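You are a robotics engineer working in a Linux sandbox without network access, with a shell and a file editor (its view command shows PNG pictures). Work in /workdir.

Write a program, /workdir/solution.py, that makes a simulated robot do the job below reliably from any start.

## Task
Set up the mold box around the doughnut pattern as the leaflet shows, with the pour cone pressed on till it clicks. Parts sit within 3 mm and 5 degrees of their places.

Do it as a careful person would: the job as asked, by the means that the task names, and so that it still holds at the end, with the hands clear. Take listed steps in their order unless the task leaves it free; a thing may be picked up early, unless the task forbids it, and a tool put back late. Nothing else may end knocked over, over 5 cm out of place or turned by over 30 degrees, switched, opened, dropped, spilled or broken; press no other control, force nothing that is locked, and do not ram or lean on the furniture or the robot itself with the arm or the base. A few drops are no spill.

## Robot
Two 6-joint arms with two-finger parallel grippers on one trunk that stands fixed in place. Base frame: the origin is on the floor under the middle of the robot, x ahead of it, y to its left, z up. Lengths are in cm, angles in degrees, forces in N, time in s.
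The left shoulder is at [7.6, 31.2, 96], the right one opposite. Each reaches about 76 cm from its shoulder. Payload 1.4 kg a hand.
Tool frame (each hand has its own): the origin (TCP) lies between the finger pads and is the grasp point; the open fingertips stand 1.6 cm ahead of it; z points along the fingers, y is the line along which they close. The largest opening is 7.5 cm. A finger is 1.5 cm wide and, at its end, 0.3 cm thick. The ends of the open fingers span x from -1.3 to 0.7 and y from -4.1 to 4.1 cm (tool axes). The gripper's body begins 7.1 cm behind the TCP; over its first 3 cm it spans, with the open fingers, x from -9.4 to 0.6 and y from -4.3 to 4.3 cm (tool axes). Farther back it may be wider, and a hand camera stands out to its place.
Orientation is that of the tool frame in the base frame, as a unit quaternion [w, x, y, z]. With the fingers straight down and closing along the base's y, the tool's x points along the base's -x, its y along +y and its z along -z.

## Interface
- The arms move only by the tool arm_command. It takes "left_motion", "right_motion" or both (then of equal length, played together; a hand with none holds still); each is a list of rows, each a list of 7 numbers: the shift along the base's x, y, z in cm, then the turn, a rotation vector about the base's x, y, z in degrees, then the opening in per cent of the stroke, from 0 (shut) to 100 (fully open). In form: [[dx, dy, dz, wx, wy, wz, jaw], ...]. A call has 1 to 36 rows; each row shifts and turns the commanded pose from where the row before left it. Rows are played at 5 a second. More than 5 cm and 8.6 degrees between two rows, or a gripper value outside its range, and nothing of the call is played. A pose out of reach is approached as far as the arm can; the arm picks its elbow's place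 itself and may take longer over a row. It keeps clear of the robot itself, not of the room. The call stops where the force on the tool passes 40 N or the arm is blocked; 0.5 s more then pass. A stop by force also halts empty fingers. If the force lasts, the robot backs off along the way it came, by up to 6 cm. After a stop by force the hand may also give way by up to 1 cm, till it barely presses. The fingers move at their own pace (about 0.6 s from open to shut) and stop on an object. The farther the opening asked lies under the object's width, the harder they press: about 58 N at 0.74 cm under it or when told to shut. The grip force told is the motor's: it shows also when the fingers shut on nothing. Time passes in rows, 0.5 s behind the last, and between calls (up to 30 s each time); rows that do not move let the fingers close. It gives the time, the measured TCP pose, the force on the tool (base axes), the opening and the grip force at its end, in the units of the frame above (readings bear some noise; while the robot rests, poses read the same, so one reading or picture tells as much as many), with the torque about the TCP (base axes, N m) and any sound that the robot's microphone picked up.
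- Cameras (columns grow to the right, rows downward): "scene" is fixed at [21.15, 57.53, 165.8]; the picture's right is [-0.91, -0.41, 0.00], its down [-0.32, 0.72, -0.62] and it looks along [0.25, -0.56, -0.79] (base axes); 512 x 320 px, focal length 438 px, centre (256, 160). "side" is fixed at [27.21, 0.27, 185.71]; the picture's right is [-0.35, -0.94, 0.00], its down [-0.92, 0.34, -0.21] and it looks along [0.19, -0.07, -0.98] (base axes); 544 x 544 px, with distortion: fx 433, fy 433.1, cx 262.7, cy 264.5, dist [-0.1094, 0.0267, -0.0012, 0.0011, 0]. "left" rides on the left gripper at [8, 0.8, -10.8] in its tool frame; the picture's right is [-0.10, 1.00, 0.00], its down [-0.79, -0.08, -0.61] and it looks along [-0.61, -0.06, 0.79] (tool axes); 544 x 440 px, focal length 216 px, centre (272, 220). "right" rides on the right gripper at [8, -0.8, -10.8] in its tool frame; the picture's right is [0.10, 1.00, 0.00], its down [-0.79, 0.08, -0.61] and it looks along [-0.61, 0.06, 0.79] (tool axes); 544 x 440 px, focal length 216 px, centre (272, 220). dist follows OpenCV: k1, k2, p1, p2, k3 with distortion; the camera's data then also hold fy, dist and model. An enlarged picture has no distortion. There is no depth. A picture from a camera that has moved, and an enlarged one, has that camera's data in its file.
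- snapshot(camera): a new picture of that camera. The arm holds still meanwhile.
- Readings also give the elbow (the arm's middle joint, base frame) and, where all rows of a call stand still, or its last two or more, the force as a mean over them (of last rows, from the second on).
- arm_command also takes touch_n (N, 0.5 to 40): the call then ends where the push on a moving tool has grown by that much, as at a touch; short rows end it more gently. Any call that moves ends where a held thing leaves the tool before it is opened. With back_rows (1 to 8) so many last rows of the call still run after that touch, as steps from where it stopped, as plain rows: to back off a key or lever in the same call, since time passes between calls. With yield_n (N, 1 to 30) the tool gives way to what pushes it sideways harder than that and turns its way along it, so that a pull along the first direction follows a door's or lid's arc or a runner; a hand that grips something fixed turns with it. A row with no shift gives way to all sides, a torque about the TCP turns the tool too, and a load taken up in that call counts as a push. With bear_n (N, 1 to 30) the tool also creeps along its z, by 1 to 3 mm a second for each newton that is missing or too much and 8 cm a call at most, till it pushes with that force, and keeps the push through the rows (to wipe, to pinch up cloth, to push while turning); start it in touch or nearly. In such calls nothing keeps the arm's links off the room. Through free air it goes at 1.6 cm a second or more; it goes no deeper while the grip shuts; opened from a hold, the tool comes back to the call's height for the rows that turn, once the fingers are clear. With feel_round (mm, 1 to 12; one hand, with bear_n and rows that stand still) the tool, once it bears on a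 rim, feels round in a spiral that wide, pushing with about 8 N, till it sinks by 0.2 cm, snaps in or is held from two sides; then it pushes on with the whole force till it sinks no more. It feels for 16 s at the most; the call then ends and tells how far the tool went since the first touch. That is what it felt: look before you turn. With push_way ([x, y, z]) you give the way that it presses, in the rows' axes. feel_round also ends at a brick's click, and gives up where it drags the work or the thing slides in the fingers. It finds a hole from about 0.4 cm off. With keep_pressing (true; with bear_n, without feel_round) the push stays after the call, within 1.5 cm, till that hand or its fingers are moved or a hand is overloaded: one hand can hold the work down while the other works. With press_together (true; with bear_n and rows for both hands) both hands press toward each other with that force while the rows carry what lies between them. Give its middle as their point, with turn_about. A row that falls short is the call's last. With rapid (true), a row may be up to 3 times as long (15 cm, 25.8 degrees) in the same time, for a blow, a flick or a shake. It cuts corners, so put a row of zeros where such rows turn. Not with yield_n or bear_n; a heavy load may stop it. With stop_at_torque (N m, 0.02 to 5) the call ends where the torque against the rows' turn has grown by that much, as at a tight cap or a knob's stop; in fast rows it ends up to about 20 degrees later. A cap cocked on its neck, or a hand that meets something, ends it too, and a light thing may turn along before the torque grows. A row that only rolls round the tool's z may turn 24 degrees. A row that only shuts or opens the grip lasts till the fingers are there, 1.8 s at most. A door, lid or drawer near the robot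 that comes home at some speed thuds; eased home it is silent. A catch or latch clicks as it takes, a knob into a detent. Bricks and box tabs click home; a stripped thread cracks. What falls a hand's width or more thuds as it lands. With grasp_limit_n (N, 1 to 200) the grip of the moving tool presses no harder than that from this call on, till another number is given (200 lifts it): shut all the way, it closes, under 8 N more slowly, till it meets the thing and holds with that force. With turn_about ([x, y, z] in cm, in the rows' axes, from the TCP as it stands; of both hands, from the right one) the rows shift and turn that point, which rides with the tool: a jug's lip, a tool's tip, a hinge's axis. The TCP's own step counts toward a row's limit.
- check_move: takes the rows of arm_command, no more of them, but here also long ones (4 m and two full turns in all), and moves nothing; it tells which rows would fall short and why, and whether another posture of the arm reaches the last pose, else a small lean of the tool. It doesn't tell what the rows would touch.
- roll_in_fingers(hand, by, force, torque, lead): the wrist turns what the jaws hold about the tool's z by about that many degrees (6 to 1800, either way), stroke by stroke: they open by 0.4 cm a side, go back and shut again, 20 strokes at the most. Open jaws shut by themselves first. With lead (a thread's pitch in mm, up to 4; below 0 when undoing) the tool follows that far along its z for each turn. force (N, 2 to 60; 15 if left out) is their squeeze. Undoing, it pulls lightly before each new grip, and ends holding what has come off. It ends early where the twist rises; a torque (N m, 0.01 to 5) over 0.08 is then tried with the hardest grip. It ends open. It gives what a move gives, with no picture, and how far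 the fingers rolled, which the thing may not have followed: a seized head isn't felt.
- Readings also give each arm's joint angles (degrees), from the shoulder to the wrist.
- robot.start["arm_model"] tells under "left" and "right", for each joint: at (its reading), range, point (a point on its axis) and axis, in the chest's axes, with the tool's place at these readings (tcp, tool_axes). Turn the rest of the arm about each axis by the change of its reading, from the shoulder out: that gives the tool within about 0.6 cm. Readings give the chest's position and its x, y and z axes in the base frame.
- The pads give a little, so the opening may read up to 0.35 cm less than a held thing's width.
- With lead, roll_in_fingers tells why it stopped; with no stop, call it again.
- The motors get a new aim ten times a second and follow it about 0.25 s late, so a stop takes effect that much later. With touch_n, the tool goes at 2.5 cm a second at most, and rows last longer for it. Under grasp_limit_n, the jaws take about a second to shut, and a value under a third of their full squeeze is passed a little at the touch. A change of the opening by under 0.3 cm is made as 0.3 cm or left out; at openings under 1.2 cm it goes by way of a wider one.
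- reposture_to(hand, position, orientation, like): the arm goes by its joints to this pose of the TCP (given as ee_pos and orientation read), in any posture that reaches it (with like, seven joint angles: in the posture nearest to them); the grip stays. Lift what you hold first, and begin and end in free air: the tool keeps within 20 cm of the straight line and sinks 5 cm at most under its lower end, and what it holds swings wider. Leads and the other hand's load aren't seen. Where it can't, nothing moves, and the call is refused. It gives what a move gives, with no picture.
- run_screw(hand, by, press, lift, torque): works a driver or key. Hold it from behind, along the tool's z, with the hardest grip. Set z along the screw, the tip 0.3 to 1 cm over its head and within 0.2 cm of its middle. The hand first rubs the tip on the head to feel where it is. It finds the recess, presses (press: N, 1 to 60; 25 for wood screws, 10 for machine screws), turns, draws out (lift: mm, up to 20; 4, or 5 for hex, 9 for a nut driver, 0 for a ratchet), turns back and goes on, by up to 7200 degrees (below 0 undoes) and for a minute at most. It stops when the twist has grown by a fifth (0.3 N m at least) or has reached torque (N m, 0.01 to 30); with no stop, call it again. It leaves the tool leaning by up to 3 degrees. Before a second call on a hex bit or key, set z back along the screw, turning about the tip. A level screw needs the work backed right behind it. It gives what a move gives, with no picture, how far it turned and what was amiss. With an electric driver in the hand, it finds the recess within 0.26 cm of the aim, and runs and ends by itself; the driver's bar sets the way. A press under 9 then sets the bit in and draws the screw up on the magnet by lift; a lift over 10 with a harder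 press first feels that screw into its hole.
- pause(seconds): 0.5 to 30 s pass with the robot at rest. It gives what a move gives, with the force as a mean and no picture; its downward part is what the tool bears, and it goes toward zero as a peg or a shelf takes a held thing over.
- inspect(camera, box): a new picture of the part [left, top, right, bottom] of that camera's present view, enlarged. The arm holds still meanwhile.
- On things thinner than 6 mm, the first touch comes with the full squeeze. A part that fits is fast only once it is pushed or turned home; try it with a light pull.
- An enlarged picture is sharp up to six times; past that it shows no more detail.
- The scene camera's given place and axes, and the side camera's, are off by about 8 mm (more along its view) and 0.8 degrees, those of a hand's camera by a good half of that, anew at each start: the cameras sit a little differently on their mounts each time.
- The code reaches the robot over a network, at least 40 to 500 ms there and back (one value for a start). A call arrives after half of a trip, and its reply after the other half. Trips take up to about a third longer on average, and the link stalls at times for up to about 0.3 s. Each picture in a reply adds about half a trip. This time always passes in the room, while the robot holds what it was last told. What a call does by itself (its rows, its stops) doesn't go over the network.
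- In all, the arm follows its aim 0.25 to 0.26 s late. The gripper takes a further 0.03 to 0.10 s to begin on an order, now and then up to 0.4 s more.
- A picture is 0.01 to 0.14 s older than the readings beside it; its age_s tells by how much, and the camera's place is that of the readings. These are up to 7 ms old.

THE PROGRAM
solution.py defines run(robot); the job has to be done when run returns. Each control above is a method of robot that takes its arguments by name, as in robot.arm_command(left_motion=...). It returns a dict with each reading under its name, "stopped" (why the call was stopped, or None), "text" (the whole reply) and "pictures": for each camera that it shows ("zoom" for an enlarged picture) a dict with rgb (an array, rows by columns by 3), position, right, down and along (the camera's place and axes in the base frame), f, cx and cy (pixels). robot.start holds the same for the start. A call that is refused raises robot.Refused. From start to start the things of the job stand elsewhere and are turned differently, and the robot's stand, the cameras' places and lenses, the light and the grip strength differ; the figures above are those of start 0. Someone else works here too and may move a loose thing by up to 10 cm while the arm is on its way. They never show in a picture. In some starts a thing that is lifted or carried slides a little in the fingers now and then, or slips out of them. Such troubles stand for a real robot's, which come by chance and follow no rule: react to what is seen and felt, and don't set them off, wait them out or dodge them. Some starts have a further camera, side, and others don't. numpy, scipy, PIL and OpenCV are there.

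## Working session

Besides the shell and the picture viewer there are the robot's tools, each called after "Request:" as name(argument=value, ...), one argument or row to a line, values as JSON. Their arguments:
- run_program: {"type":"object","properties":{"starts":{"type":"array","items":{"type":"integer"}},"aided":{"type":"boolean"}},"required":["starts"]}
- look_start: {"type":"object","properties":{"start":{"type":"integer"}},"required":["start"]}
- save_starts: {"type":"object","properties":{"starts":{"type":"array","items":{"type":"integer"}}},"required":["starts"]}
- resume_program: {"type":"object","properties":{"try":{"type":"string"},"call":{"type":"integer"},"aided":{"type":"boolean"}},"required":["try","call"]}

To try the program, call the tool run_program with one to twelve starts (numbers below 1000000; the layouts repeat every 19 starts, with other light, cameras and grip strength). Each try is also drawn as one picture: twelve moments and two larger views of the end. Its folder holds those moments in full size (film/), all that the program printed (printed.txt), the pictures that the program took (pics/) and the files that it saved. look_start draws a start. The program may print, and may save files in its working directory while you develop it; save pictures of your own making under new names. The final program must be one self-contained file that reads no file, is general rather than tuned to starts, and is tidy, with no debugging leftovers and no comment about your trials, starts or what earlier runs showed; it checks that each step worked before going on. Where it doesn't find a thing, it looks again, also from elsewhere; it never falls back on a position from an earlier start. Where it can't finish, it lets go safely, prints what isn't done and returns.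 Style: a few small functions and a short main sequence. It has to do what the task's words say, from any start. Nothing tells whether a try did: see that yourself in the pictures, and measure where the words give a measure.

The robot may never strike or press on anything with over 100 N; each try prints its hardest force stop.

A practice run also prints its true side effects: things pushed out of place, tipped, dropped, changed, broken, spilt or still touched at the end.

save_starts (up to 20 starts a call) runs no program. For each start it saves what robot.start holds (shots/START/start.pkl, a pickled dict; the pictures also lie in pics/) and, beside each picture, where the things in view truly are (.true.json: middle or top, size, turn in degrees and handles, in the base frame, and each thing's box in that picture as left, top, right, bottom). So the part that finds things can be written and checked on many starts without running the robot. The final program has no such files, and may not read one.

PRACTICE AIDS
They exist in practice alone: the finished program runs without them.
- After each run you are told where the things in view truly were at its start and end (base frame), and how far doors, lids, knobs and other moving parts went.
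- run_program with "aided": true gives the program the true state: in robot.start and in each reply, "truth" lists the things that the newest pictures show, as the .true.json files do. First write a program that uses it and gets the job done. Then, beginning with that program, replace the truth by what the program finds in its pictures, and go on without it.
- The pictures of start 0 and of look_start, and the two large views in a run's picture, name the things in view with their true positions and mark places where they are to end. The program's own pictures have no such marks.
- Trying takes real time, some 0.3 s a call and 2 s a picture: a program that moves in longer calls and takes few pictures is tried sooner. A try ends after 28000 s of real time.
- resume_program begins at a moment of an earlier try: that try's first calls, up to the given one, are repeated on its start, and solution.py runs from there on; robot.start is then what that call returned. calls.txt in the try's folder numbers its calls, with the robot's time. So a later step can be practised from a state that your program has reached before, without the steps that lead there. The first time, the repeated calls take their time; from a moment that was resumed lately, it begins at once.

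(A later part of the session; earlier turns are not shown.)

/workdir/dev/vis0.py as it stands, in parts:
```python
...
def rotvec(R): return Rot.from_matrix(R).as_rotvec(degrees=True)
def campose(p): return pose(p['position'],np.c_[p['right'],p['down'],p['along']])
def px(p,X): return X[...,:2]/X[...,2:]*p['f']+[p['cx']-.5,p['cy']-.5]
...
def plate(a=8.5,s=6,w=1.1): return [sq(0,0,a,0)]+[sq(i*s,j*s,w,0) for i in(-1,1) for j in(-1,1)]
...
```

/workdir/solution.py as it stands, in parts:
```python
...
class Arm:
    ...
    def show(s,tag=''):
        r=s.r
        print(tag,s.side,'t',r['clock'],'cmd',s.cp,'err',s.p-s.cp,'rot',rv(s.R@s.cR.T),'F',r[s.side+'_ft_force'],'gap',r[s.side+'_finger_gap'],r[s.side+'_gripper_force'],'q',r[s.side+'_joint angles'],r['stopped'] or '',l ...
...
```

View /workdir/pics/a.png

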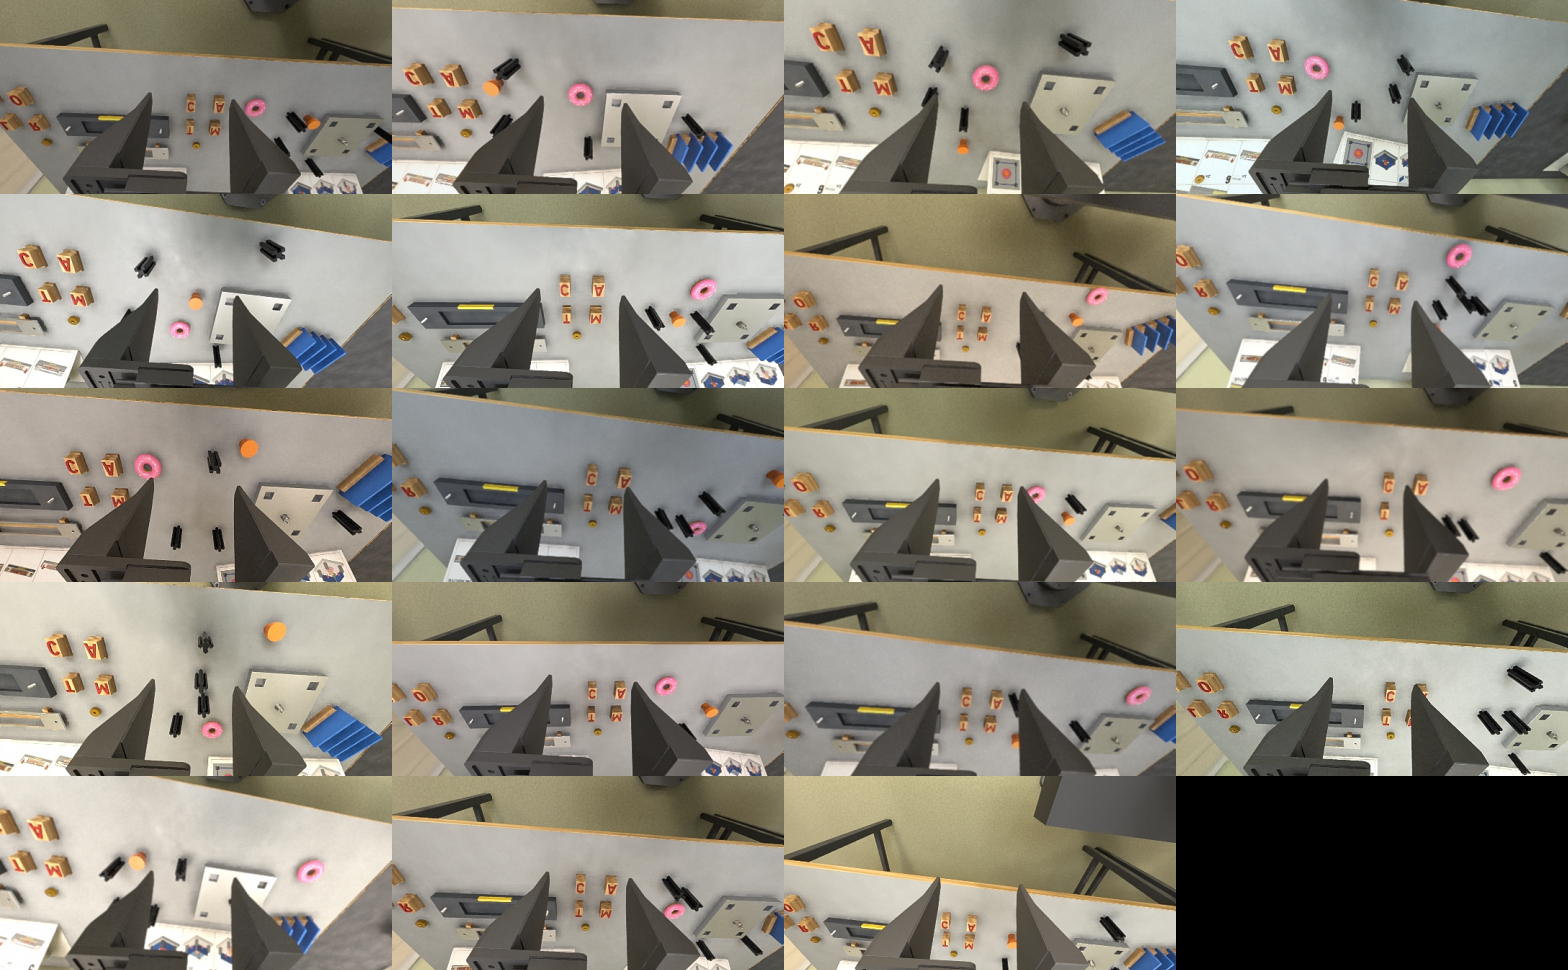

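```bash
mkdir -p /workdir/dev/src; cd /workdir/dev/src; cat > 10_geometry.py <<'EOF'
"""Sets up the mold box: doughnut, pour cone, four corner posts, four panels.

Everything is measured with the hand cameras, by fitting the parts' outlines to the pictures.
The base plate doubles as the target against which each arm is calibrated. The tight fits are
entered edge first, so that the soft wrist can slide them home. Units: cm, degrees, N.
"""
import itertools

import cv2
import numpy as np
from numpy.linalg import inv, norm
from scipy.optimize import least_squares
from scipy.spatial import ConvexHull
from scipy.spatial.transform import Rotation

X, Y, Z = np.eye(3)
TABLE = 74.0                    # height given to the table; the calibration absorbs any difference
PLATE_TOP = 1.8
SOCKET_DEPTH = 1.4
SOCKET_OFFSET = 6.0
PIN_SHOULDER = 2.0
PIN_TIP = 3.15
RACK_FLOOR = 0.5
RACK_PITCH = 3.6
HEIGHT = {"doughnut": 1.8, "cone": 3.6, "post": 7.0, "panel": 5.6}
WIDTH = {"doughnut": 5.6, "cone": 3.2, "post": 2.0, "panel": 0.5}


class Trouble(Exception):
    """A step did not work out."""


# ---------------------------------------------------------------- poses (4 x 4 matrices)

def pose(place=(0, 0, 0), turn=(0, 0, 0)):
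    """Pose from a place and a rotation vector."""
    frame = np.eye(4)
    frame[:3, :3] = cv2.Rodrigues(np.radians(np.array(turn, float)))[0]
    frame[:3, 3] = place
    return frame


def apply(frame, points):
    return np.asarray(points, float) @ frame[:3, :3].T + frame[:3, 3]


def change(start, end):
    """Shift and rotation vector, in the outer axes, that take one pose to another."""
    turn = Rotation.from_matrix(end[:3, :3] @ start[:3, :3].T).as_rotvec(degrees=True)
    return np.r_[end[:3, 3] - start[:3, 3], turn]


def changed(frame, step):
    """Inverse of change()."""
    result = pose(turn=step[3:]) @ frame
    result[:3, 3] = frame[:3, 3] + step[:3]
    return result


def raised(frame, height):
    return pose(Z * height) @ frame


def yaw_of(frame):
    return np.degrees(np.arctan2(frame[1, 0], frame[0, 0]))


def tilt_of(frame):
    return np.degrees(np.arccos(np.clip(frame[2, 2], -1, 1)))


def tool_pose(place, heading, tilt):
    """Fingers down, swung forward by tilt, toward the given compass heading."""
    return pose(place, Z * heading) @ pose(turn=Y * (180 - tilt))


EOF
cat > 20_shapes.py <<'EOF'
# ---------------------------------------------------------------- shapes (lists of convex solids)

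class Solid:
    def __init__(self, corners):
        hull = ConvexHull(corners)
        self.corners = hull.points[hull.vertices]
        self.planes = np.unique(hull.equations.round(4), axis=0)


def box(xs, ys, zs):
    return Solid(list(itertools.product(xs, ys, zs)))


def lathe(*profile):
    angles = np.linspace(0, 2 * np.pi, 32, endpoint=False)
    return Solid([(r * np.cos(a), r * np.sin(a), z) for r, z in profile for a in angles])


def finger(side):
    """Sections along a finger: z, its far and near edge in x, its thickness."""
    sections = [(1.6, -0.6, 0.62, 0.28), (0.0, -2.0, 0.66, 0.55), (-2.6, -4.4, 0.72, 1.2),
                (-5.4, -10.0, 0.9, 2.3), (-7.1, -10.0, 0.9, 2.3)]
    rings = [[(x, side * y, z) for x in (far, near) for y in (0, thick)]
             for z, far, near, thick in sections]
    return [Solid(a + b) for a, b in zip(rings, rings[1:])]


CORNERS = [(1, 1), (1, -1), (-1, 1), (-1, -1)]
SHAPES = {
    "doughnut": [lathe(*[(1.9 + 0.9 * np.sin(a), 0.9 - 0.9 * np.cos(a))
                         for a in np.linspace(0, np.pi, 9)])],
    "cone": [lathe((1.15, 0), (1.15, 1.25)), lathe((1.15, 1.25), (1.6, 2.6), (1.6, 3.6))],
    "post": [box((-0.5, 0.5), (-0.5, 0.5), (0, 7))]
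            + [box((0.31 * i, i), (0.31 * j, j), (0, 7)) for i, j in CORNERS],
    "panel": [Solid([(i * x, j * 0.25, z) for i, j in CORNERS
                     for x, z in ((5.15, 0), (5.45, 0.3), (5.45, 5.3), (5.15, 5.6))])],
    "plate": [box((-8.5, 8.5), (-8.5, 8.5), (-0.001, 0))]
             + [box(SOCKET_OFFSET * i + np.array([-1.035, 1.035]),
                    SOCKET_OFFSET * j + np.array([-1.035, 1.035]), (-0.001, 0)) for i, j in CORNERS],
    "pin": [lathe((0.75, 0), (0.75, PIN_SHOULDER), (0.3, PIN_TIP))],
    "rack": [box((-4.5, 4.5), (-7, 7), (0, 1.7))],
    "clutter": [box((-0.6, 0.6), (-0.6, 0.6), (0, 3.3))],
    "left finger": finger(1),
    "right finger": finger(-1),
    "palm": [box((-10, 1), (-4.5, 4.5), (-16, -6.3))],
}
SHAPES["panels"] = [Solid(SHAPES["panel"][0].corners + Y * RACK_PITCH * k)
                    for k in (-1.5, -0.5, 0.5, 1.5)]


class Thing:
    """A shape at a pose. A part's origin is the middle of its underside; the plate's, of its top."""

    def __init__(self, kind, frame, shape=None):
        self.kind, self.pose = kind, frame
        self.shape = SHAPES[kind] if shape is None else shape

    @property
    def place(self):
        return self.pose[:3, 3]

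    def corners(self):
        return apply(self.pose, np.vstack([solid.corners for solid in self.shape]))

    def blocks(self, eye, points, margin=0.0, reach=1.0):
        """Which sight lines from the eye to the points (or reach times as far) hit this thing."""
        inward = inv(self.pose)
        eye = apply(inward, eye)
        rays = apply(inward, points) - eye
        hit = np.zeros(len(rays), bool)
        for solid in self.shape:
            slope = rays @ solid.planes[:, :3].T + 1e-12
            cross = (margin - solid.planes[:, :3] @ eye - solid.planes[:, 3]) / slope
            enter = np.where(slope < 0, cross, 0).max(1)
            hit |= np.maximum(enter, 0) < np.where(slope > 0, cross, reach).min(1)
        return hit

    def distance(self, points):
        """A lower bound of the distance to the points; negative inside."""
        local = apply(inv(self.pose), points)
        return np.min([(local @ solid.planes[:, :3].T + solid.planes[:, 3]).max(-1)
                       for solid in self.shape], 0)


def gripper(tool, opening):
    return [Thing("left finger", tool @ pose(Y * opening / 2)),
            Thing("right finger", tool @ pose(-Y * opening / 2)), Thing("palm", tool)]


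EOF
cat > 30_vision.py <<'EOF'
# ---------------------------------------------------------------- pictures and outline fitting

def ramp(value, low, high):
    return np.clip((value - low) / (high - low), 0, 1)


def likeness(kind, rgb):
    """How well colours, given relative to the table's grey, match a kind of thing (0 to 1)."""
    r, g, b = rgb[..., 0], rgb[..., 1], rgb[..., 2]

    def excess(one, other):
        return (one - other) / (one + other + 0.1)

    if kind in ("panel", "panels"):
        return ramp(excess(b, r), 0.08, 0.22)
    if kind == "post":
        return ramp(rgb.max(-1), 0.7, 0.35) * ramp(excess(b, r), 0.3, 0.15)
    if kind == "fingertips":
        return ramp(rgb.max(-1), 0.9, 0.5)
    if kind == "cone":
        return ramp(excess(r, b), 0.12, 0.3) * ramp(excess(g, b), 0.03, 0.12)
    if kind == "icing":
        return ramp(excess(r, g), 0.06, 0.14) * ramp(excess(b, g), 0.0, 0.05)
    return ramp(excess(r, np.minimum(g, b)), 0.07, 0.18)


def sample(image, pixels):
    flat = pixels.reshape(len(pixels), -1, 2).astype(np.float32)
    values = cv2.remap(image, flat[..., 0], flat[..., 1], cv2.INTER_LINEAR,
                       borderMode=cv2.BORDER_REPLICATE)
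    return values.reshape(pixels.shape[:-1] + image.shape[2:])


def camera_of(data):
    camera = pose(data["position"])
    axes = np.c_[data["right"], data["down"], data["along"]]
    camera[:3, :3] = Rotation.from_matrix(axes).as_matrix()
    return camera


class Picture:
    """A picture with its colours relative to the table's grey and the camera's believed pose."""

    def __init__(self, data, camera, grey):
        self.rgb = data["rgb"].astype(np.float32) / np.float32(grey)
        self.size = np.array(self.rgb.shape[1::-1])
        self.focal = data["f"]
        self.centre = np.array([data["cx"], data["cy"]]) - 0.5
        self.camera = camera

    @property
    def eye(self):
        return self.camera[:3, 3]

    def project(self, points):
        seen = apply(inv(self.camera), points)
        return seen[..., :2] / np.maximum(seen[..., 2:], 0.01) * self.focal + self.centre

    def contains(self, pixels):
        return ((pixels > 3) & (pixels < self.size - 4)).all(-1)


def solid_outline(picture, corners):
    """Points along a convex solid's silhouette, with their outward normals in the picture."""
    depth = apply(inv(picture.camera), corners)[:, 2]
    corners, depth = corners[depth > 1], depth[depth > 1]
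    if len(corners) < 3:
        return np.zeros((0, 3)), np.zeros((0, 2))
    pixels = picture.project(corners)
    this = cv2.convexHull(pixels.astype(np.float32), returnPoints=False)[:, 0]
    following = np.roll(this, -1)
    edges = pixels[following] - pixels[this]
    lengths = norm(edges, axis=1) + 1e-9
    ends = np.cumsum(lengths)
    along = np.arange(1.5, ends[-1], max(3.0, ends[-1] / 400))
    k = np.searchsorted(ends, along)
    share = 1 - (ends[k] - along) / lengths[k]
    a, b = this[k], following[k]
    share = share / depth[b] / (share / depth[b] + (1 - share) / depth[a])
    points = corners[a] + share[:, None] * (corners[b] - corners[a])
    return points, edges[k, ::-1] * [1, -1] / lengths[k, None]


def outline(picture, thing, others):
    """The stretches of a thing's silhouette that the picture can show."""
    pieces = [solid_outline(picture, apply(thing.pose, solid.corners)) for solid in thing.shape]
    points, normals = (np.vstack(part) for part in zip(*pieces))
    keep = picture.contains(picture.project(points))
    points, normals = points[keep], normals[keep]
    keep = np.ones(len(points), bool)
    if thing.kind != "plate":
        pixel = (points - picture.eye) @ picture.camera[:3, 2:3] / picture.focal
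        outside = points + 1.5 * pixel * normals @ picture.camera[:3, :2].T
        keep = ~thing.blocks(picture.eye, outside, reach=9)
    for other in others:
        keep &= ~other.blocks(picture.eye, points, margin=0.12)
    return points[keep], normals[keep]


def edge_evidence(picture, kind, pixels, normals, span):
    """Offsets across the outline, and how much each looks like the thing's edge at each point."""
    step = max(0.5, span / 12)
    offsets = np.arange(-round(span / step) - 4, round(span / step) + 5) * step
    image = cv2.GaussianBlur(picture.rgb, (0, 0), max(0.6, 0.7 * step))
    line = pixels[:, None] + offsets[:, None] * normals[:, None]
    sideways = (normals[:, ::-1] * [-1, 1])[:, None]
    colours = np.mean([sample(image, line + k * sideways) for k in (-1.2, 0, 1.2)], 0)
    contrast = norm(colours[:, 5:-3] - colours[:, 3:-5], axis=2)
    if kind != "plate":
        match = likeness(kind, colours)
        contrast *= 0.5 * np.clip(match[:, :-8] - match[:, 8:], 0, 1)
    return offsets[4:-4], contrast


def best_shift(offsets, contrast, slopes, here, spread):
    """Random search for the pose change that lays most of the outline on edges."""
    merit = contrast / (contrast + 0.05)
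    span, rows = offsets[-1], np.arange(len(merit))
    stiffness = np.diag(spread ** -2.0) + slopes.T @ slopes / len(merit) * (2.5 / span) ** 2
    root = np.linalg.cholesky(inv(stiffness))
    random = np.random.default_rng(0)
    best = np.zeros((1, 6))
    for width in (1, 0.4, 0.25, 0.15, 0.1):
        trials = best[np.arange(900) % len(best)] + width * random.normal(size=(900, 6)) @ root.T
        trials = np.vstack([best, trials])
        cells = np.rint((trials @ slopes.T + span) / (offsets[1] - offsets[0])).astype(int)
        inside = (cells >= 0) & (cells < len(offsets))
        score = (merit[rows, np.clip(cells, 0, len(offsets) - 1)] * inside).mean(1)
        score -= 0.004 * (((here + trials) / spread) ** 2).sum(1)
        best = trials[np.argsort(-score)[:12]]
    return best[0]


def nearest_shift(offsets, contrast, slopes, here, spread):
    """Robust least squares on the nearest edges; also gives which points found one."""
    span, rows = offsets[-1], np.arange(len(contrast))
    k = np.argmax((contrast * np.exp(-0.5 * (offsets / span) ** 2))[:, 1:-1], 1) + 1
    before, peak, after = (contrast[rows, k + i] for i in (-1, 0, 1))
    bend = np.minimum(before - 2 * peak + after, -1e-9)
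    goal = offsets[k] + 0.5 * (offsets[1] - offsets[0]) * np.clip((before - after) / bend, -1, 1)
    strength = ramp(peak, 0.012, 0.04)
    step = np.zeros(6)
    for scale in (0.6, 0.4, 0.25, 0.25):
        weight = strength / (1 + ((goal - slopes @ step) / (scale * span)) ** 2) ** 2 / 1.5 ** 2
        step = np.linalg.solve(slopes.T @ (slopes * weight[:, None]) + np.diag(spread ** -2.0),
                               slopes.T @ (weight * goal) - here / spread ** 2)
    return step, strength * (np.abs(goal - slopes @ step) < 1.5)


def fit(picture, thing, spread, others=(), span=12, pivot=None):
    """Moves a copy of the thing till its outline lies on the picture's edges.

    spread holds the likely shifts and turns about the pivot's axes (the thing's own if left out).
    The copy's support is the share of its visible outline that was found, its count the points.
    """
    pivot = thing.pose if pivot is None else pivot
    spread, local = np.array(spread, float), inv(pivot) @ thing.pose
    spans = [span / 2 ** k for k in range(5) if span / 2 ** k > 4] + [4, 3, 2.5]
    here, found = np.zeros(6), np.zeros(1)

    def moved(x):
        return pivot @ pose(x[:3], x[3:]) @ local

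    for span in spans:
        points, normals = outline(picture, Thing(thing.kind, moved(here), thing.shape), others)
        if len(points) < 12:
            found = np.zeros(1)
            break
        pixels, own = picture.project(points), apply(inv(moved(here)), points)
        slopes = np.array([((picture.project(apply(moved(here + nudge), own)) - pixels)
                            * normals).sum(1) / 0.001 for nudge in 0.001 * np.eye(6)]).T
        evidence = edge_evidence(picture, thing.kind, pixels, normals, span)
        if span > 4:
            step = best_shift(*evidence, slopes, here, spread)
        else:
            step, found = nearest_shift(*evidence, slopes, here, spread)
        here = here + step
    result = Thing(thing.kind, moved(here), thing.shape)
    result.support, result.count = found.mean(), found.sum()
    return result


EOF
cat > 40_arm.py <<'EOF'
# ---------------------------------------------------------------- arms

LINKS = [(0 * Z, Z), (2 * X, Y), (26.4 * Z, Y), (25.2 * Z, Y), (7.39 * Z, X), (0 * Z, Z)]
TCP = np.array([4.43, 0, 16.62])
STRETCH = 51.4                                   # shoulder to wrist with the elbow almost straight
JOINT_RANGE = np.array([[-140, -85, 0, -72, -84, -115], [140, 115, 158, 100, 84, 115]])
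JOINT_STIFFNESS = np.array([80, 80, 80, 10, 10, 10]) * 100 * np.pi / 180       # N cm per degree
STROKE = 7.5


def chain(base, angles):
    """The frames of the six joints and of the tool."""
    frames = [pose(base)]
    for (offset, axis), angle in zip(LINKS, angles):
        frames.append(frames[-1] @ pose(offset, axis * angle))
    return frames[1:] + [frames[-1] @ pose(TCP)]


def joints(base, tool):
    """Joint angles for a tool pose, and the stretch that it asks for.

    A pose that is too far away is drawn in toward the shoulder, keeping height and orientation.
    """
    wrist = apply(tool, -TCP) - base
    swing = np.degrees(np.arctan2(wrist[1], wrist[0]))
    axes = (pose(turn=-Z * swing) @ tool)[:3, :3]
    pitch, side, roll = Rotation.from_matrix(axes).as_euler("YXZ")
    out = np.hypot(*wrist[:2]) - 2 - 7.39 * np.sin(pitch)
    up = wrist[2] - 7.39 * np.cos(pitch)
    stretch = np.hypot(out, up)
    length = np.clip(stretch, 5, STRETCH)
    rise = np.arccos(np.clip(up / length, -1, 1))
    shoulder = rise - np.arccos((26.4 ** 2 + length ** 2 - 25.2 ** 2) / (2 * 26.4 * length))
    elbow = np.arccos((length ** 2 - 26.4 ** 2 - 25.2 ** 2) / (2 * 26.4 * 25.2))
    bend = pitch % (2 * np.pi) - shoulder - elbow
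    return np.r_[swing, np.degrees([shoulder, elbow, bend, side, roll])], stretch


class Arm:
    """One arm with its camera. Poses are true ones, unless they are called readings or aims."""

    def __init__(self, robot, side):
        self.robot, self.side = robot, side
        self.base = np.r_[robot.start["arm_model"][side]["point"][0][:2], 0] \
            + robot.start["chest position"]
        self.errors = np.zeros(15)           # joint offsets, camera mount, shift of the base
        self.sightings = []                  # pairs of reading and true camera pose
        self.lens_shift = None               # camera mount error, as the fingertips show it
        self.trim = np.eye(4)                # what the last look at the plate left unexplained
        self.grey = None
        self.jaw = STROKE
        self.note(robot.start)
        self.aim = self.reading
        self.mount = inv(self.reading) @ camera_of(robot.start["pictures"][side])

    def note(self, reply):
        w, x, y, z = reply[self.side + "_orientation"]
        self.reading = pose(reply[self.side + "_ee_pos"],
                            Rotation.from_quat([x, y, z, w]).as_rotvec(degrees=True))
        self.gap = reply[self.side + "_finger_gap"]
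        self.force = np.array(reply[self.side + "_ft_force"])
        self.reply = reply

    def modelled(self, reading, errors):
        return chain(self.base + errors[12:], joints(self.base, reading)[0] + errors[:6])[-1]

    def lens(self, errors):
        return self.mount @ pose(errors[6:9], errors[9:12])

    @property
    def tool(self):
        return self.trim @ self.modelled(self.reading, self.errors)

    def angles(self, tool):
        """The joint readings at which the tool truly has this pose, and the stretch."""
        angles, stretch = joints(self.base + self.errors[12:], inv(self.trim) @ tool)
        return angles - self.errors[:6], stretch

    def slack(self, tool):
        """How much farther the arm could stretch at this pose; negative if it is out of reach."""
        angles, stretch = self.angles(tool)
        spare = np.minimum(angles - JOINT_RANGE[0], JOINT_RANGE[1] - angles)[[0, 1, 3, 4, 5]]
        return min(STRETCH - stretch, (stretch - 14), spare.min() / 3)

    def aim_for(self, tool, push=None):
        """The command that brings the tool to a pose, where it pushes with the given force."""
        angles = self.angles(tool)[0]
        if push is not None:
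            *frames, tip = chain(self.base, angles)
            torques = [np.cross(tip[:3, 3] - frame[:3, 3], push) @ frame[:3, :3] @ axis
                       for frame, (_, axis) in zip(frames, LINKS)]
            angles = angles + torques / JOINT_STIFFNESS
        return chain(self.base, angles)[-1]

    def send(self, aims, pace=3.0, rest=1, **options):
        """Plays straight stretches through the aims, at pace cm a row."""
        rows = []
        for aim in aims:
            step = change(self.aim, aim)
            count = int(max(norm(step[:3]) / pace, norm(step[3:]) / min(7.5, 2 + 2 * pace))) + 1
            rows += [[*(step / count)]] * count
            self.aim = aim
        rows = [[*map(float, row), 100 * self.jaw / STROKE] for row in rows + [[0] * 6] * rest]
        for first in range(0, len(rows), 36):
            self.note(self.robot.arm_command(**{self.side + "_motion": rows[first:first + 36]},
                                             **options))
            if self.reply["stopped"] or "out of reach" in self.reply["text"]:
                self.aim = self.reading
                return False
        return True

    def move(self, *tools, pace=3.0):
        """Goes through the poses in straight lines, as far as they are within reach."""
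        aims, here = [], self.tool
        for tool in tools:
            step = change(here, tool)
            count = int(max(norm(step[:3]) / pace, norm(step[3:]) / 7)) + 1
            aims += [self.aim_for(changed(here, step * (k + 1) / count)) for k in range(count)]
            here = tool
        return self.send(aims, pace * 1.3)

    def settle(self, tool, within=0.1, tries=6):
        """Corrects the command till the readings are this near the pose."""
        goal = self.aim_for(tool)
        for _ in range(tries):
            miss = change(self.reading, goal)
            if norm(miss[:3]) < within and norm(miss[3:]) < 0.7:
                break
            self.send([changed(self.aim, 0.6 * miss)])

    def grip(self, opening, force=200):
        self.jaw = opening
        self.send([], rest=2, grasp_limit_n=force)

    def look(self):
        data = self.robot.snapshot(camera=self.side)["pictures"][self.side]
        self.reading = camera_of(data) @ inv(self.mount)
        grey = self.grey if self.grey is not None else np.median(data["rgb"][:190], axis=(0, 1))
        return Picture(data, self.tool @ self.lens(self.errors), grey)

    def zoom(self, picture, points, margin=12):
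        """An enlarged picture of the part of this look's picture that holds the points."""
        pixels = np.clip(picture.project(points), 0, picture.size)
        low, high = pixels.min(0) - margin, pixels.max(0) + margin
        half = picture.size / 2 * np.clip(((high - low) / picture.size).max(), 0.2, 0.9)
        middle = np.clip((low + high) / 2, half, picture.size - half)
        area = [int(v) for v in np.r_[middle - half, middle + half]]
        data = self.robot.inspect(camera=self.side, box=area)["pictures"]["zoom"]
        return Picture(data, picture.camera, self.grey)

    def fingers(self):
        return gripper(self.tool, self.gap)

    def calibrate(self):
        """Fits joint offsets, camera mount and base shift to all sightings of the plate."""
        likely = np.repeat([2.5, 2.5, 0.35, 0.4, 1.2], 3)
        expected = np.zeros(15)
        if self.lens_shift is not None:
            expected[6:9], likely[6:9] = self.lens_shift, 0.05

        def misfit(errors):
            gaps = [change(self.modelled(reading, errors) @ self.lens(errors), camera)
                    / np.repeat([0.15, 0.25], 3) for reading, camera in self.sightings]
            return np.r_[np.ravel(gaps), (errors - expected) / likely]

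        self.errors = least_squares(misfit, self.errors, loss="soft_l1", f_scale=2, max_nfev=8).x
        self.trim = np.eye(4)


EOF
cd ..; cat > build.sh <<'EOF'
#!/bin/bash
# usage: build.sh [extra files appended for development]
cd /workdir/dev; cat src/*.py "$@" > /workdir/solution.py; cat src/*.py > sol.py; python3 -m py_compile /workdir/solution.py
EOF
chmod +x build.sh
cat > m_survey.py <<'EOF'
import pickle
def run(robot):
    arms={s:Arm(robot,s) for s in ('left','right')}; log=[]
    def snap(a,zoom=False):
        d=robot.snapshot(camera=a.side)['pictures'][a.side]; log.append((a.side,a.gap,d))
        if zoom: log.append((a.side,a.gap,robot.inspect(camera=a.side,box=[150,100,394,297])['pictures']['zoom']))
    for s,k in (('left',1),('right',-1)):
        a=arms[s]; a.move(raised(a.tool,4),tool_pose([27,42*k,102],0,5))
    for s,k in (('left',1),('right',-1)):
        a=arms[s]
        for i,(p,h,t) in enumerate([([40,8*k,99],-5*k,18),([44,6*k,97],-25*k,28),([46,16*k,97],-70*k,25),([35,24*k,101],0,3),([43,24*k,101],0,30)]):
            a.move(tool_pose(p,h,t)); snap(a,i==0)
        a.move(tool_pose([27,42*k,102],0,5))
    pickle.dump((robot.start,log),open('log.pkl','wb'))
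EOF
./build.sh m_survey.py; python3 - <<'EOF'
from sol import *
b=np.array([6,30,96.]); T=tool_pose([24.99,47.93,96.17],0,0); q,s=joints(b,T); print(q,s,change(chain(b,q)[-1],T).round(4))
T=tool_pose([50,7,86.17],-70,50); q,s=joints(b,T); print(q,s,change(chain(b,q)[-1],T).round(4))
EOF
```

```text
[37.43712559  5.18129103 89.62657239 85.19213658  0.         37.43712559] 36.61518699058554 [ 0.  0.  0.  0. -0.  0.]
[-18.65323091  32.81353293  85.65673765  24.8666271   36.7436034
  38.78792188] 37.8518890513107 [ 0. -0.  0.  0. -0. -0.]
```

Request:
run_program(
  starts=[2,6,7,10,13,18],
)

```text
start 2: the program ran to its end; ended at 41 s after 26 calls; force stops 0; side effects: none; picture: runs/007_start2/film.png
truly, at the start (base frame, cm): doughnut pattern middle [42.0, -29.6, 74.9], turned 135.0 degrees; corner post middle [51.9, -33.7, 77.5], turned 177.0 degrees; corner post middle [37.6, -38.8, 77.5], turned -33.0 degrees; corner post middle [32.7, -15.4, 77.5], turned 12.0 degrees; corner post middle [46.7, -41.2, 77.5], turned -86.0 degrees; mold panel middle [57.7, 17.6, 77.3], turned -30.0 degrees; mold panel middle [56.0, 14.5, 77.3], turned -30.0 degrees; mold panel middle [54.2, 11.4, 77.3], turned -30.0 degrees; mold panel middle [52.4, 8.2, 77.3], turned -30.0 degrees; pour cone middle [64.0, -33.5, 75.8], turned -81.0 degrees; display sign middle [44.8, 46.2, 83.5], turned 180.0 degrees; sign rest middle [44.8, 46.5, 75.0], turned -90.0 degrees; tube lid middle [35.8, 56.0, 74.7], turned 180.0 degrees; letter a block middle [36.8, -51.0, 75.6], turned -90.0 degrees; letter m block middle [45.3, -51.0, 75.6], turned -90.0 degrees; tube lid middle [44.6, 56.0, 74.7], turned 180.0 degrees
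truly, at the end (base frame, cm): doughnut pattern middle [42.0, -29.6, 74.9], turned 135.0 degrees; corner post middle [51.9, -33.7, 77.5], turned 177.0 degrees; corner post middle [37.6, -38.8, 77.5], turned -33.0 degrees; corner post middle [32.7, -15.4, 77.5], turned 12.0 degrees; corner post middle [46.7, -41.2, 77.5], turned -86.0 degrees; mold panel middle [57.7, 17.6, 77.3], turned -30.0 degrees; mold panel middle [56.0, 14.5, 77.3], turned -30.0 degrees; mold panel middle [54.2, 11.4, 77.3], turned -30.0 degrees; mold panel middle [52.4, 8.2, 77.3], turned -30.0 degrees; pour cone middle [64.0, -33.5, 75.8], turned -81.0 degrees; display sign middle [44.8, 46.2, 83.5], turned 180.0 degrees; letter a block middle [36.8, -51.0, 75.6], turned -90.0 degrees; letter c block middle [36.8, -58.5, 75.6], turned -90.0 degrees; sign rest middle [44.8, 46.5, 75.0], turned -90.0 degrees; letter m block middle [45.3, -51.0, 75.6], turned -90.0 degrees; letter t block middle [45.3, -58.5, 75.6], turned -90.0 degrees

start 6: the program ran to its end; ended at 34 s after 26 calls; force stops 0; side effects: none; picture: runs/007_start6/film.png
truly, at the start (base frame, cm): doughnut pattern middle [37.0, -8.7, 74.9], turned 12.0 degrees; corner post middle [70.8, 4.4, 77.5], turned -114.0 degrees; corner post middle [60.3, -26.2, 77.5], turned -176.0 degrees; corner post middle [46.0, -23.0, 77.5], turned 17.0 degrees; corner post middle [52.9, -18.6, 77.5], turned 67.0 degrees; mold panel middle [46.0, 24.0, 77.3], turned 33.0 degrees; mold panel middle [47.9, 21.0, 77.3], turned 33.0 degrees; mold panel middle [49.9, 17.9, 77.3], turned 33.0 degrees; mold panel middle [51.8, 14.9, 77.3], turned 33.0 degrees; pour cone middle [45.3, -12.0, 75.8], turned 102.0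 degrees; display sign middle [54.8, 56.2, 83.5], turned 180.0 degrees; letter c block middle [46.8, -48.5, 75.6], turned -90.0 degrees; letter a block middle [46.8, -41.0, 75.6], turned -90.0 degrees; tube lid middle [45.8, 66.0, 74.7], turned 180.0 degrees; sign rest middle [54.8, 56.5, 75.0], turned -90.0 degrees; slotted block middle [48.9, 19.5, 74.8], turned -57.0 degrees
truly, at the end (base frame, cm): doughnut pattern middle [37.0, -8.7, 74.9], turned 12.0 degrees; corner post middle [70.8, 4.4, 77.5], turned -114.0 degrees; corner post middle [60.3, -26.2, 77.5], turned -176.0 degrees; corner post middle [46.0, -23.0, 77.5], turned 17.0 degrees; corner post middle [52.9, -18.6, 77.5], turned 67.0 degrees; mold panel middle [46.0, 24.0, 77.3], turned 33.0 degrees; mold panel middle [47.9, 21.0, 77.3], turned 33.0 degrees; mold panel middle [49.9, 17.9, 77.3], turned 33.0 degrees; mold panel middle [51.8, 14.9, 77.3], turned 33.0 degrees; pour cone middle [45.3, -12.0, 75.8], turned 102.0 degrees; letter a block middle [46.8, -41.0, 75.6], turned -90.0 degrees; letter c block middle [46.8, -48.5, 75.6], turned -90.0 degrees; display sign middle [54.8, 56.2, 83.5], turned 180.0 degrees; letter m block middle [55.3, -41.0, 75.6], turned -90.0 degrees; letter t block middle [55.3, -48.5, 75.6], turned -90.0 degrees; tube lid middle [45.8, 66.0, 74.7], turned 180.0 degrees

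start 7: the program ran to its end; ended at 34 s after 26 calls; force stops 0; side effects: none; picture: runs/007_start7/film.png
truly, at the start (base frame, cm): doughnut pattern middle [28.5, -23.8, 74.9], turned -69.0 degrees; corner post middle [39.9, -16.7, 77.5], turned 50.0 degrees; corner post middle [35.2, -22.4, 77.5], turned -127.0 degrees; corner post middle [43.3, -23.1, 77.5], turned 12.0 degrees; corner post middle [40.5, -12.4, 77.5], turned -95.0 degrees; mold panel middle [33.9, 31.0, 77.3], turned 27.0 degrees; mold panel middle [35.5, 27.8, 77.3], turned 27.0 degrees; mold panel middle [37.1, 24.6, 77.3], turned 27.0 degrees; mold panel middle [38.8, 21.4, 77.3], turned 27.0 degrees; pour cone middle [53.1, -19.6, 75.8], turned 56.0 degrees; slotted block middle [36.3, 26.2, 74.8], turned -63.0 degrees; mold base middle [47.8, 5.5, 76.5], turned -90.0 degrees; letter c block middle [36.8, -43.5, 75.6], turned -90.0 degrees; letter a block middle [36.8, -36.0, 75.6], turned -90.0 degrees; letter t block middle [45.3, -43.5, 75.6], turned -90.0 degrees; letter m block middle [45.3, -36.0, 75.6], turned -90.0 degrees
truly, at the end (base frame, cm): doughnut pattern middle [28.5, -23.8, 74.9], turned -69.0 degrees; corner post middle [39.9, -16.7, 77.5], turned 50.0 degrees; corner post middle [35.2, -22.4, 77.5], turned -127.0 degrees; corner post middle [43.3, -23.1, 77.5], turned 12.0 degrees; corner post middle [40.5, -12.4, 77.5], turned -95.0 degrees; mold panel middle [33.9, 31.0, 77.3], turned 27.0 degrees; mold panel middle [35.5, 27.8, 77.3], turned 27.0 degrees; mold panel middle [37.1, 24.6, 77.3], turned 27.0 degrees; mold panel middle [38.8, 21.4, 77.3], turned 27.0 degrees; pour cone middle [53.1, -19.6, 75.8], turned 56.0 degrees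; letter c block middle [36.8, -43.5, 75.6], turned -90.0 degrees; letter a block middle [36.8, -36.0, 75.6], turned -90.0 degrees; letter t block middle [45.3, -43.5, 75.6], turned -90.0 degrees; display sign middle [44.8, 61.2, 83.5], turned 180.0 degrees; letter m block middle [45.3, -36.0, 75.6], turned -90.0 degrees; slotted block middle [36.3, 26.2, 74.8], turned -63.0 degrees

start 10: the program ran to its end; ended at 36 s after 26 calls; force stops 0; side effects: none; picture: runs/007_start10/film.png
truly, at the start (base frame, cm): doughnut pattern middle [42.1, -27.4, 74.9], turned -147.0 degrees; corner post middle [42.8, -16.0, 77.5], turned -100.0 degrees; corner post middle [55.2, -25.2, 77.5], turned 14.0 degrees; corner post middle [56.0, -14.7, 77.5], turned 107.0 degrees; corner post middle [74.8, -15.6, 77.5], turned -144.0 degrees; mold panel middle [46.8, 33.4, 77.3], turned -11.0 degrees; mold panel middle [46.1, 29.9, 77.3], turned -11.0 degrees; mold panel middle [45.3, 26.4, 77.3], turned -11.0 degrees; mold panel middle [44.6, 22.8, 77.3], turned -11.0 degrees; pour cone middle [49.7, -14.3, 75.8], turned -19.0 degrees; letter c block middle [41.8, -43.5, 75.6], turned -90.0 degrees; slotted block middle [45.7, 28.1, 74.8], turned -101.0 degrees; letter a block middle [41.8, -36.0, 75.6], turned -90.0 degrees; mold base middle [52.8, 5.5, 76.5], turned -90.0 degrees; letter t block middle [50.3, -43.5, 75.6], turned -90.0 degrees; letter m block middle [50.3, -36.0, 75.6], turned -90.0 degrees
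truly, at the end (base frame, cm): doughnut pattern middle [42.1, -27.4, 74.9], turned -147.0 degrees; corner post middle [42.8, -16.0, 77.5], turned -100.0 degrees; corner post middle [55.2, -25.2, 77.5], turned 14.0 degrees; corner post middle [56.0, -14.7, 77.5], turned 107.0 degrees; corner post middle [74.8, -15.6, 77.5], turned -144.0 degrees; mold panel middle [46.8, 33.4, 77.3], turned -11.0 degrees; mold panel middle [46.1, 29.9, 77.3], turned -11.0 degrees; mold panel middle [45.3, 26.4, 77.3], turned -11.0 degrees; mold panel middle [44.6, 22.8, 77.3], turned -11.0 degrees; pour cone middle [49.7, -14.3, 75.8], turned -19.0 degrees; letter c block middle [41.8, -43.5, 75.6], turned -90.0 degrees; letter a block middle [41.8, -36.0, 75.6], turned -90.0 degrees; letter t block middle [50.3, -43.5, 75.6], turned -90.0 degrees; display sign middle [49.8, 61.2, 83.5], turned 180.0 degrees; slotted block middle [45.7, 28.1, 74.8], turned -101.0 degrees; letter m block middle [50.3, -36.0, 75.6], turned -90.0 degrees

start 13: the program ran to its end; ended at 44 s after 26 calls; force stops 0; side effects: none; picture: runs/007_start13/film.png
truly, at the start (base frame, cm): doughnut pattern middle [40.9, -23.2, 74.9], turned 51.0 degrees; corner post middle [62.0, -11.6, 77.5], turned -48.0 degrees; corner post middle [55.6, -20.9, 77.5], turned 44.0 degrees; corner post middle [56.2, -25.3, 77.5], turned -24.0 degrees; corner post middle [57.3, -12.3, 77.5], turned 96.0 degrees; mold panel middle [38.3, 31.2, 77.3], turned 16.0 degrees; mold panel middle [39.3, 27.7, 77.3], turned 16.0 degrees; mold panel middle [40.2, 24.3, 77.3], turned 16.0 degrees; mold panel middle [41.2, 20.8, 77.3], turned 16.0 degrees; pour cone middle [48.8, -7.8, 75.8], turned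 178.0 degrees; slotted block middle [39.7, 26.0, 74.8], turned -74.0 degrees; letter c block middle [41.8, -43.5, 75.6], turned -90.0 degrees; letter a block middle [41.8, -36.0, 75.6], turned -90.0 degrees; mold base middle [52.8, 5.5, 76.5], turned -90.0 degrees; letter t block middle [50.3, -43.5, 75.6], turned -90.0 degrees; letter m block middle [50.3, -36.0, 75.6], turned -90.0 degrees
truly, at the end (base frame, cm): doughnut pattern middle [40.9, -23.2, 74.9], turned 51.0 degrees; corner post middle [62.0, -11.6, 77.5], turned -48.0 degrees; corner post middle [55.6, -20.9, 77.5], turned 44.0 degrees; corner post middle [56.2, -25.3, 77.5], turned -24.0 degrees; corner post middle [57.3, -12.3, 77.5], turned 96.0 degrees; mold panel middle [38.3, 31.2, 77.3], turned 16.0 degrees; mold panel middle [39.3, 27.7, 77.3], turned 16.0 degrees; mold panel middle [40.2, 24.3, 77.3], turned 16.0 degrees; mold panel middle [41.2, 20.8, 77.3], turned 16.0 degrees; pour cone middle [48.8, -7.8, 75.8], turned 178.0 degrees; letter c block middle [41.8, -43.5, 75.6], turned -90.0 degrees; letter a block middle [41.8, -36.0, 75.6], turned -90.0 degrees; slotted block middle [39.7, 26.0, 74.8], turned -74.0 degrees; letter t block middle [50.3, -43.5, 75.6], turned -90.0 degrees; display sign middle [49.8, 61.2, 83.5], turned 180.0 degrees; letter m block middle [50.3, -36.0, 75.6], turned -90.0 degrees

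start 18: the program ran to its end; ended at 33 s after 26 calls; force stops 0; side effects: none; picture: runs/007_start18/film.png
truly, at the start (base frame, cm): doughnut pattern middle [52.0, -24.3, 74.9], turned -37.0 degrees; corner post middle [40.4, -13.7, 77.5], turned -158.0 degrees; corner post middle [42.2, -36.2, 77.5], turned 147.0 degrees; corner post middle [64.0, 4.5, 77.5], turned -20.0 degrees; corner post middle [65.2, -37.3, 77.5], turned -82.0 degrees; mold panel middle [54.1, 16.9, 77.3], turned 6.0 degrees; mold panel middle [54.5, 13.3, 77.3], turned 6.0 degrees; mold panel middle [54.9, 9.7, 77.3], turned 6.0 degrees; mold panel middle [55.3, 6.1, 77.3], turned 6.0 degrees; pour cone middle [51.9, -37.8, 75.8], turned -100.0 degrees; display sign middle [54.8, 46.2, 83.5], turned 180.0 degrees; tube lid middle [45.8, 56.0, 74.7], turned 180.0 degrees; letter a block middle [46.8, -51.0, 75.6], turned -90.0 degrees; letter c block middle [46.8, -58.5, 75.6], turned -90.0 degrees; sign rest middle [54.8, 46.5, 75.0], turned -90.0 degrees; tube lid middle [54.6, 56.0, 74.7], turned 180.0 degrees
truly, at the end (base frame, cm): doughnut pattern middle [52.0, -24.3, 74.9], turned -37.0 degrees; corner post middle [40.4, -13.7, 77.5], turned -158.0 degrees; corner post middle [42.2, -36.2, 77.5], turned 147.0 degrees; corner post middle [64.0, 4.5, 77.5], turned -20.0 degrees; corner post middle [65.2, -37.3, 77.5], turned -82.0 degrees; mold panel middle [54.1, 16.9, 77.3], turned 6.0 degrees; mold panel middle [54.5, 13.3, 77.3], turned 6.0 degrees; mold panel middle [54.9, 9.7, 77.3], turned 6.0 degrees; mold panel middle [55.3, 6.1, 77.3], turned 6.0 degrees; pour cone middle [51.9, -37.8, 75.8], turned -100.0 degrees; display sign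 middle [54.8, 46.2, 83.5], turned 180.0 degrees; letter a block middle [46.8, -51.0, 75.6], turned -90.0 degrees; tube lid middle [45.8, 56.0, 74.7], turned 180.0 degrees; letter c block middle [46.8, -58.5, 75.6], turned -90.0 degrees; sign rest middle [54.8, 46.5, 75.0], turned -90.0 degrees; letter m block middle [55.3, -51.0, 75.6], turned -90.0 degrees
```

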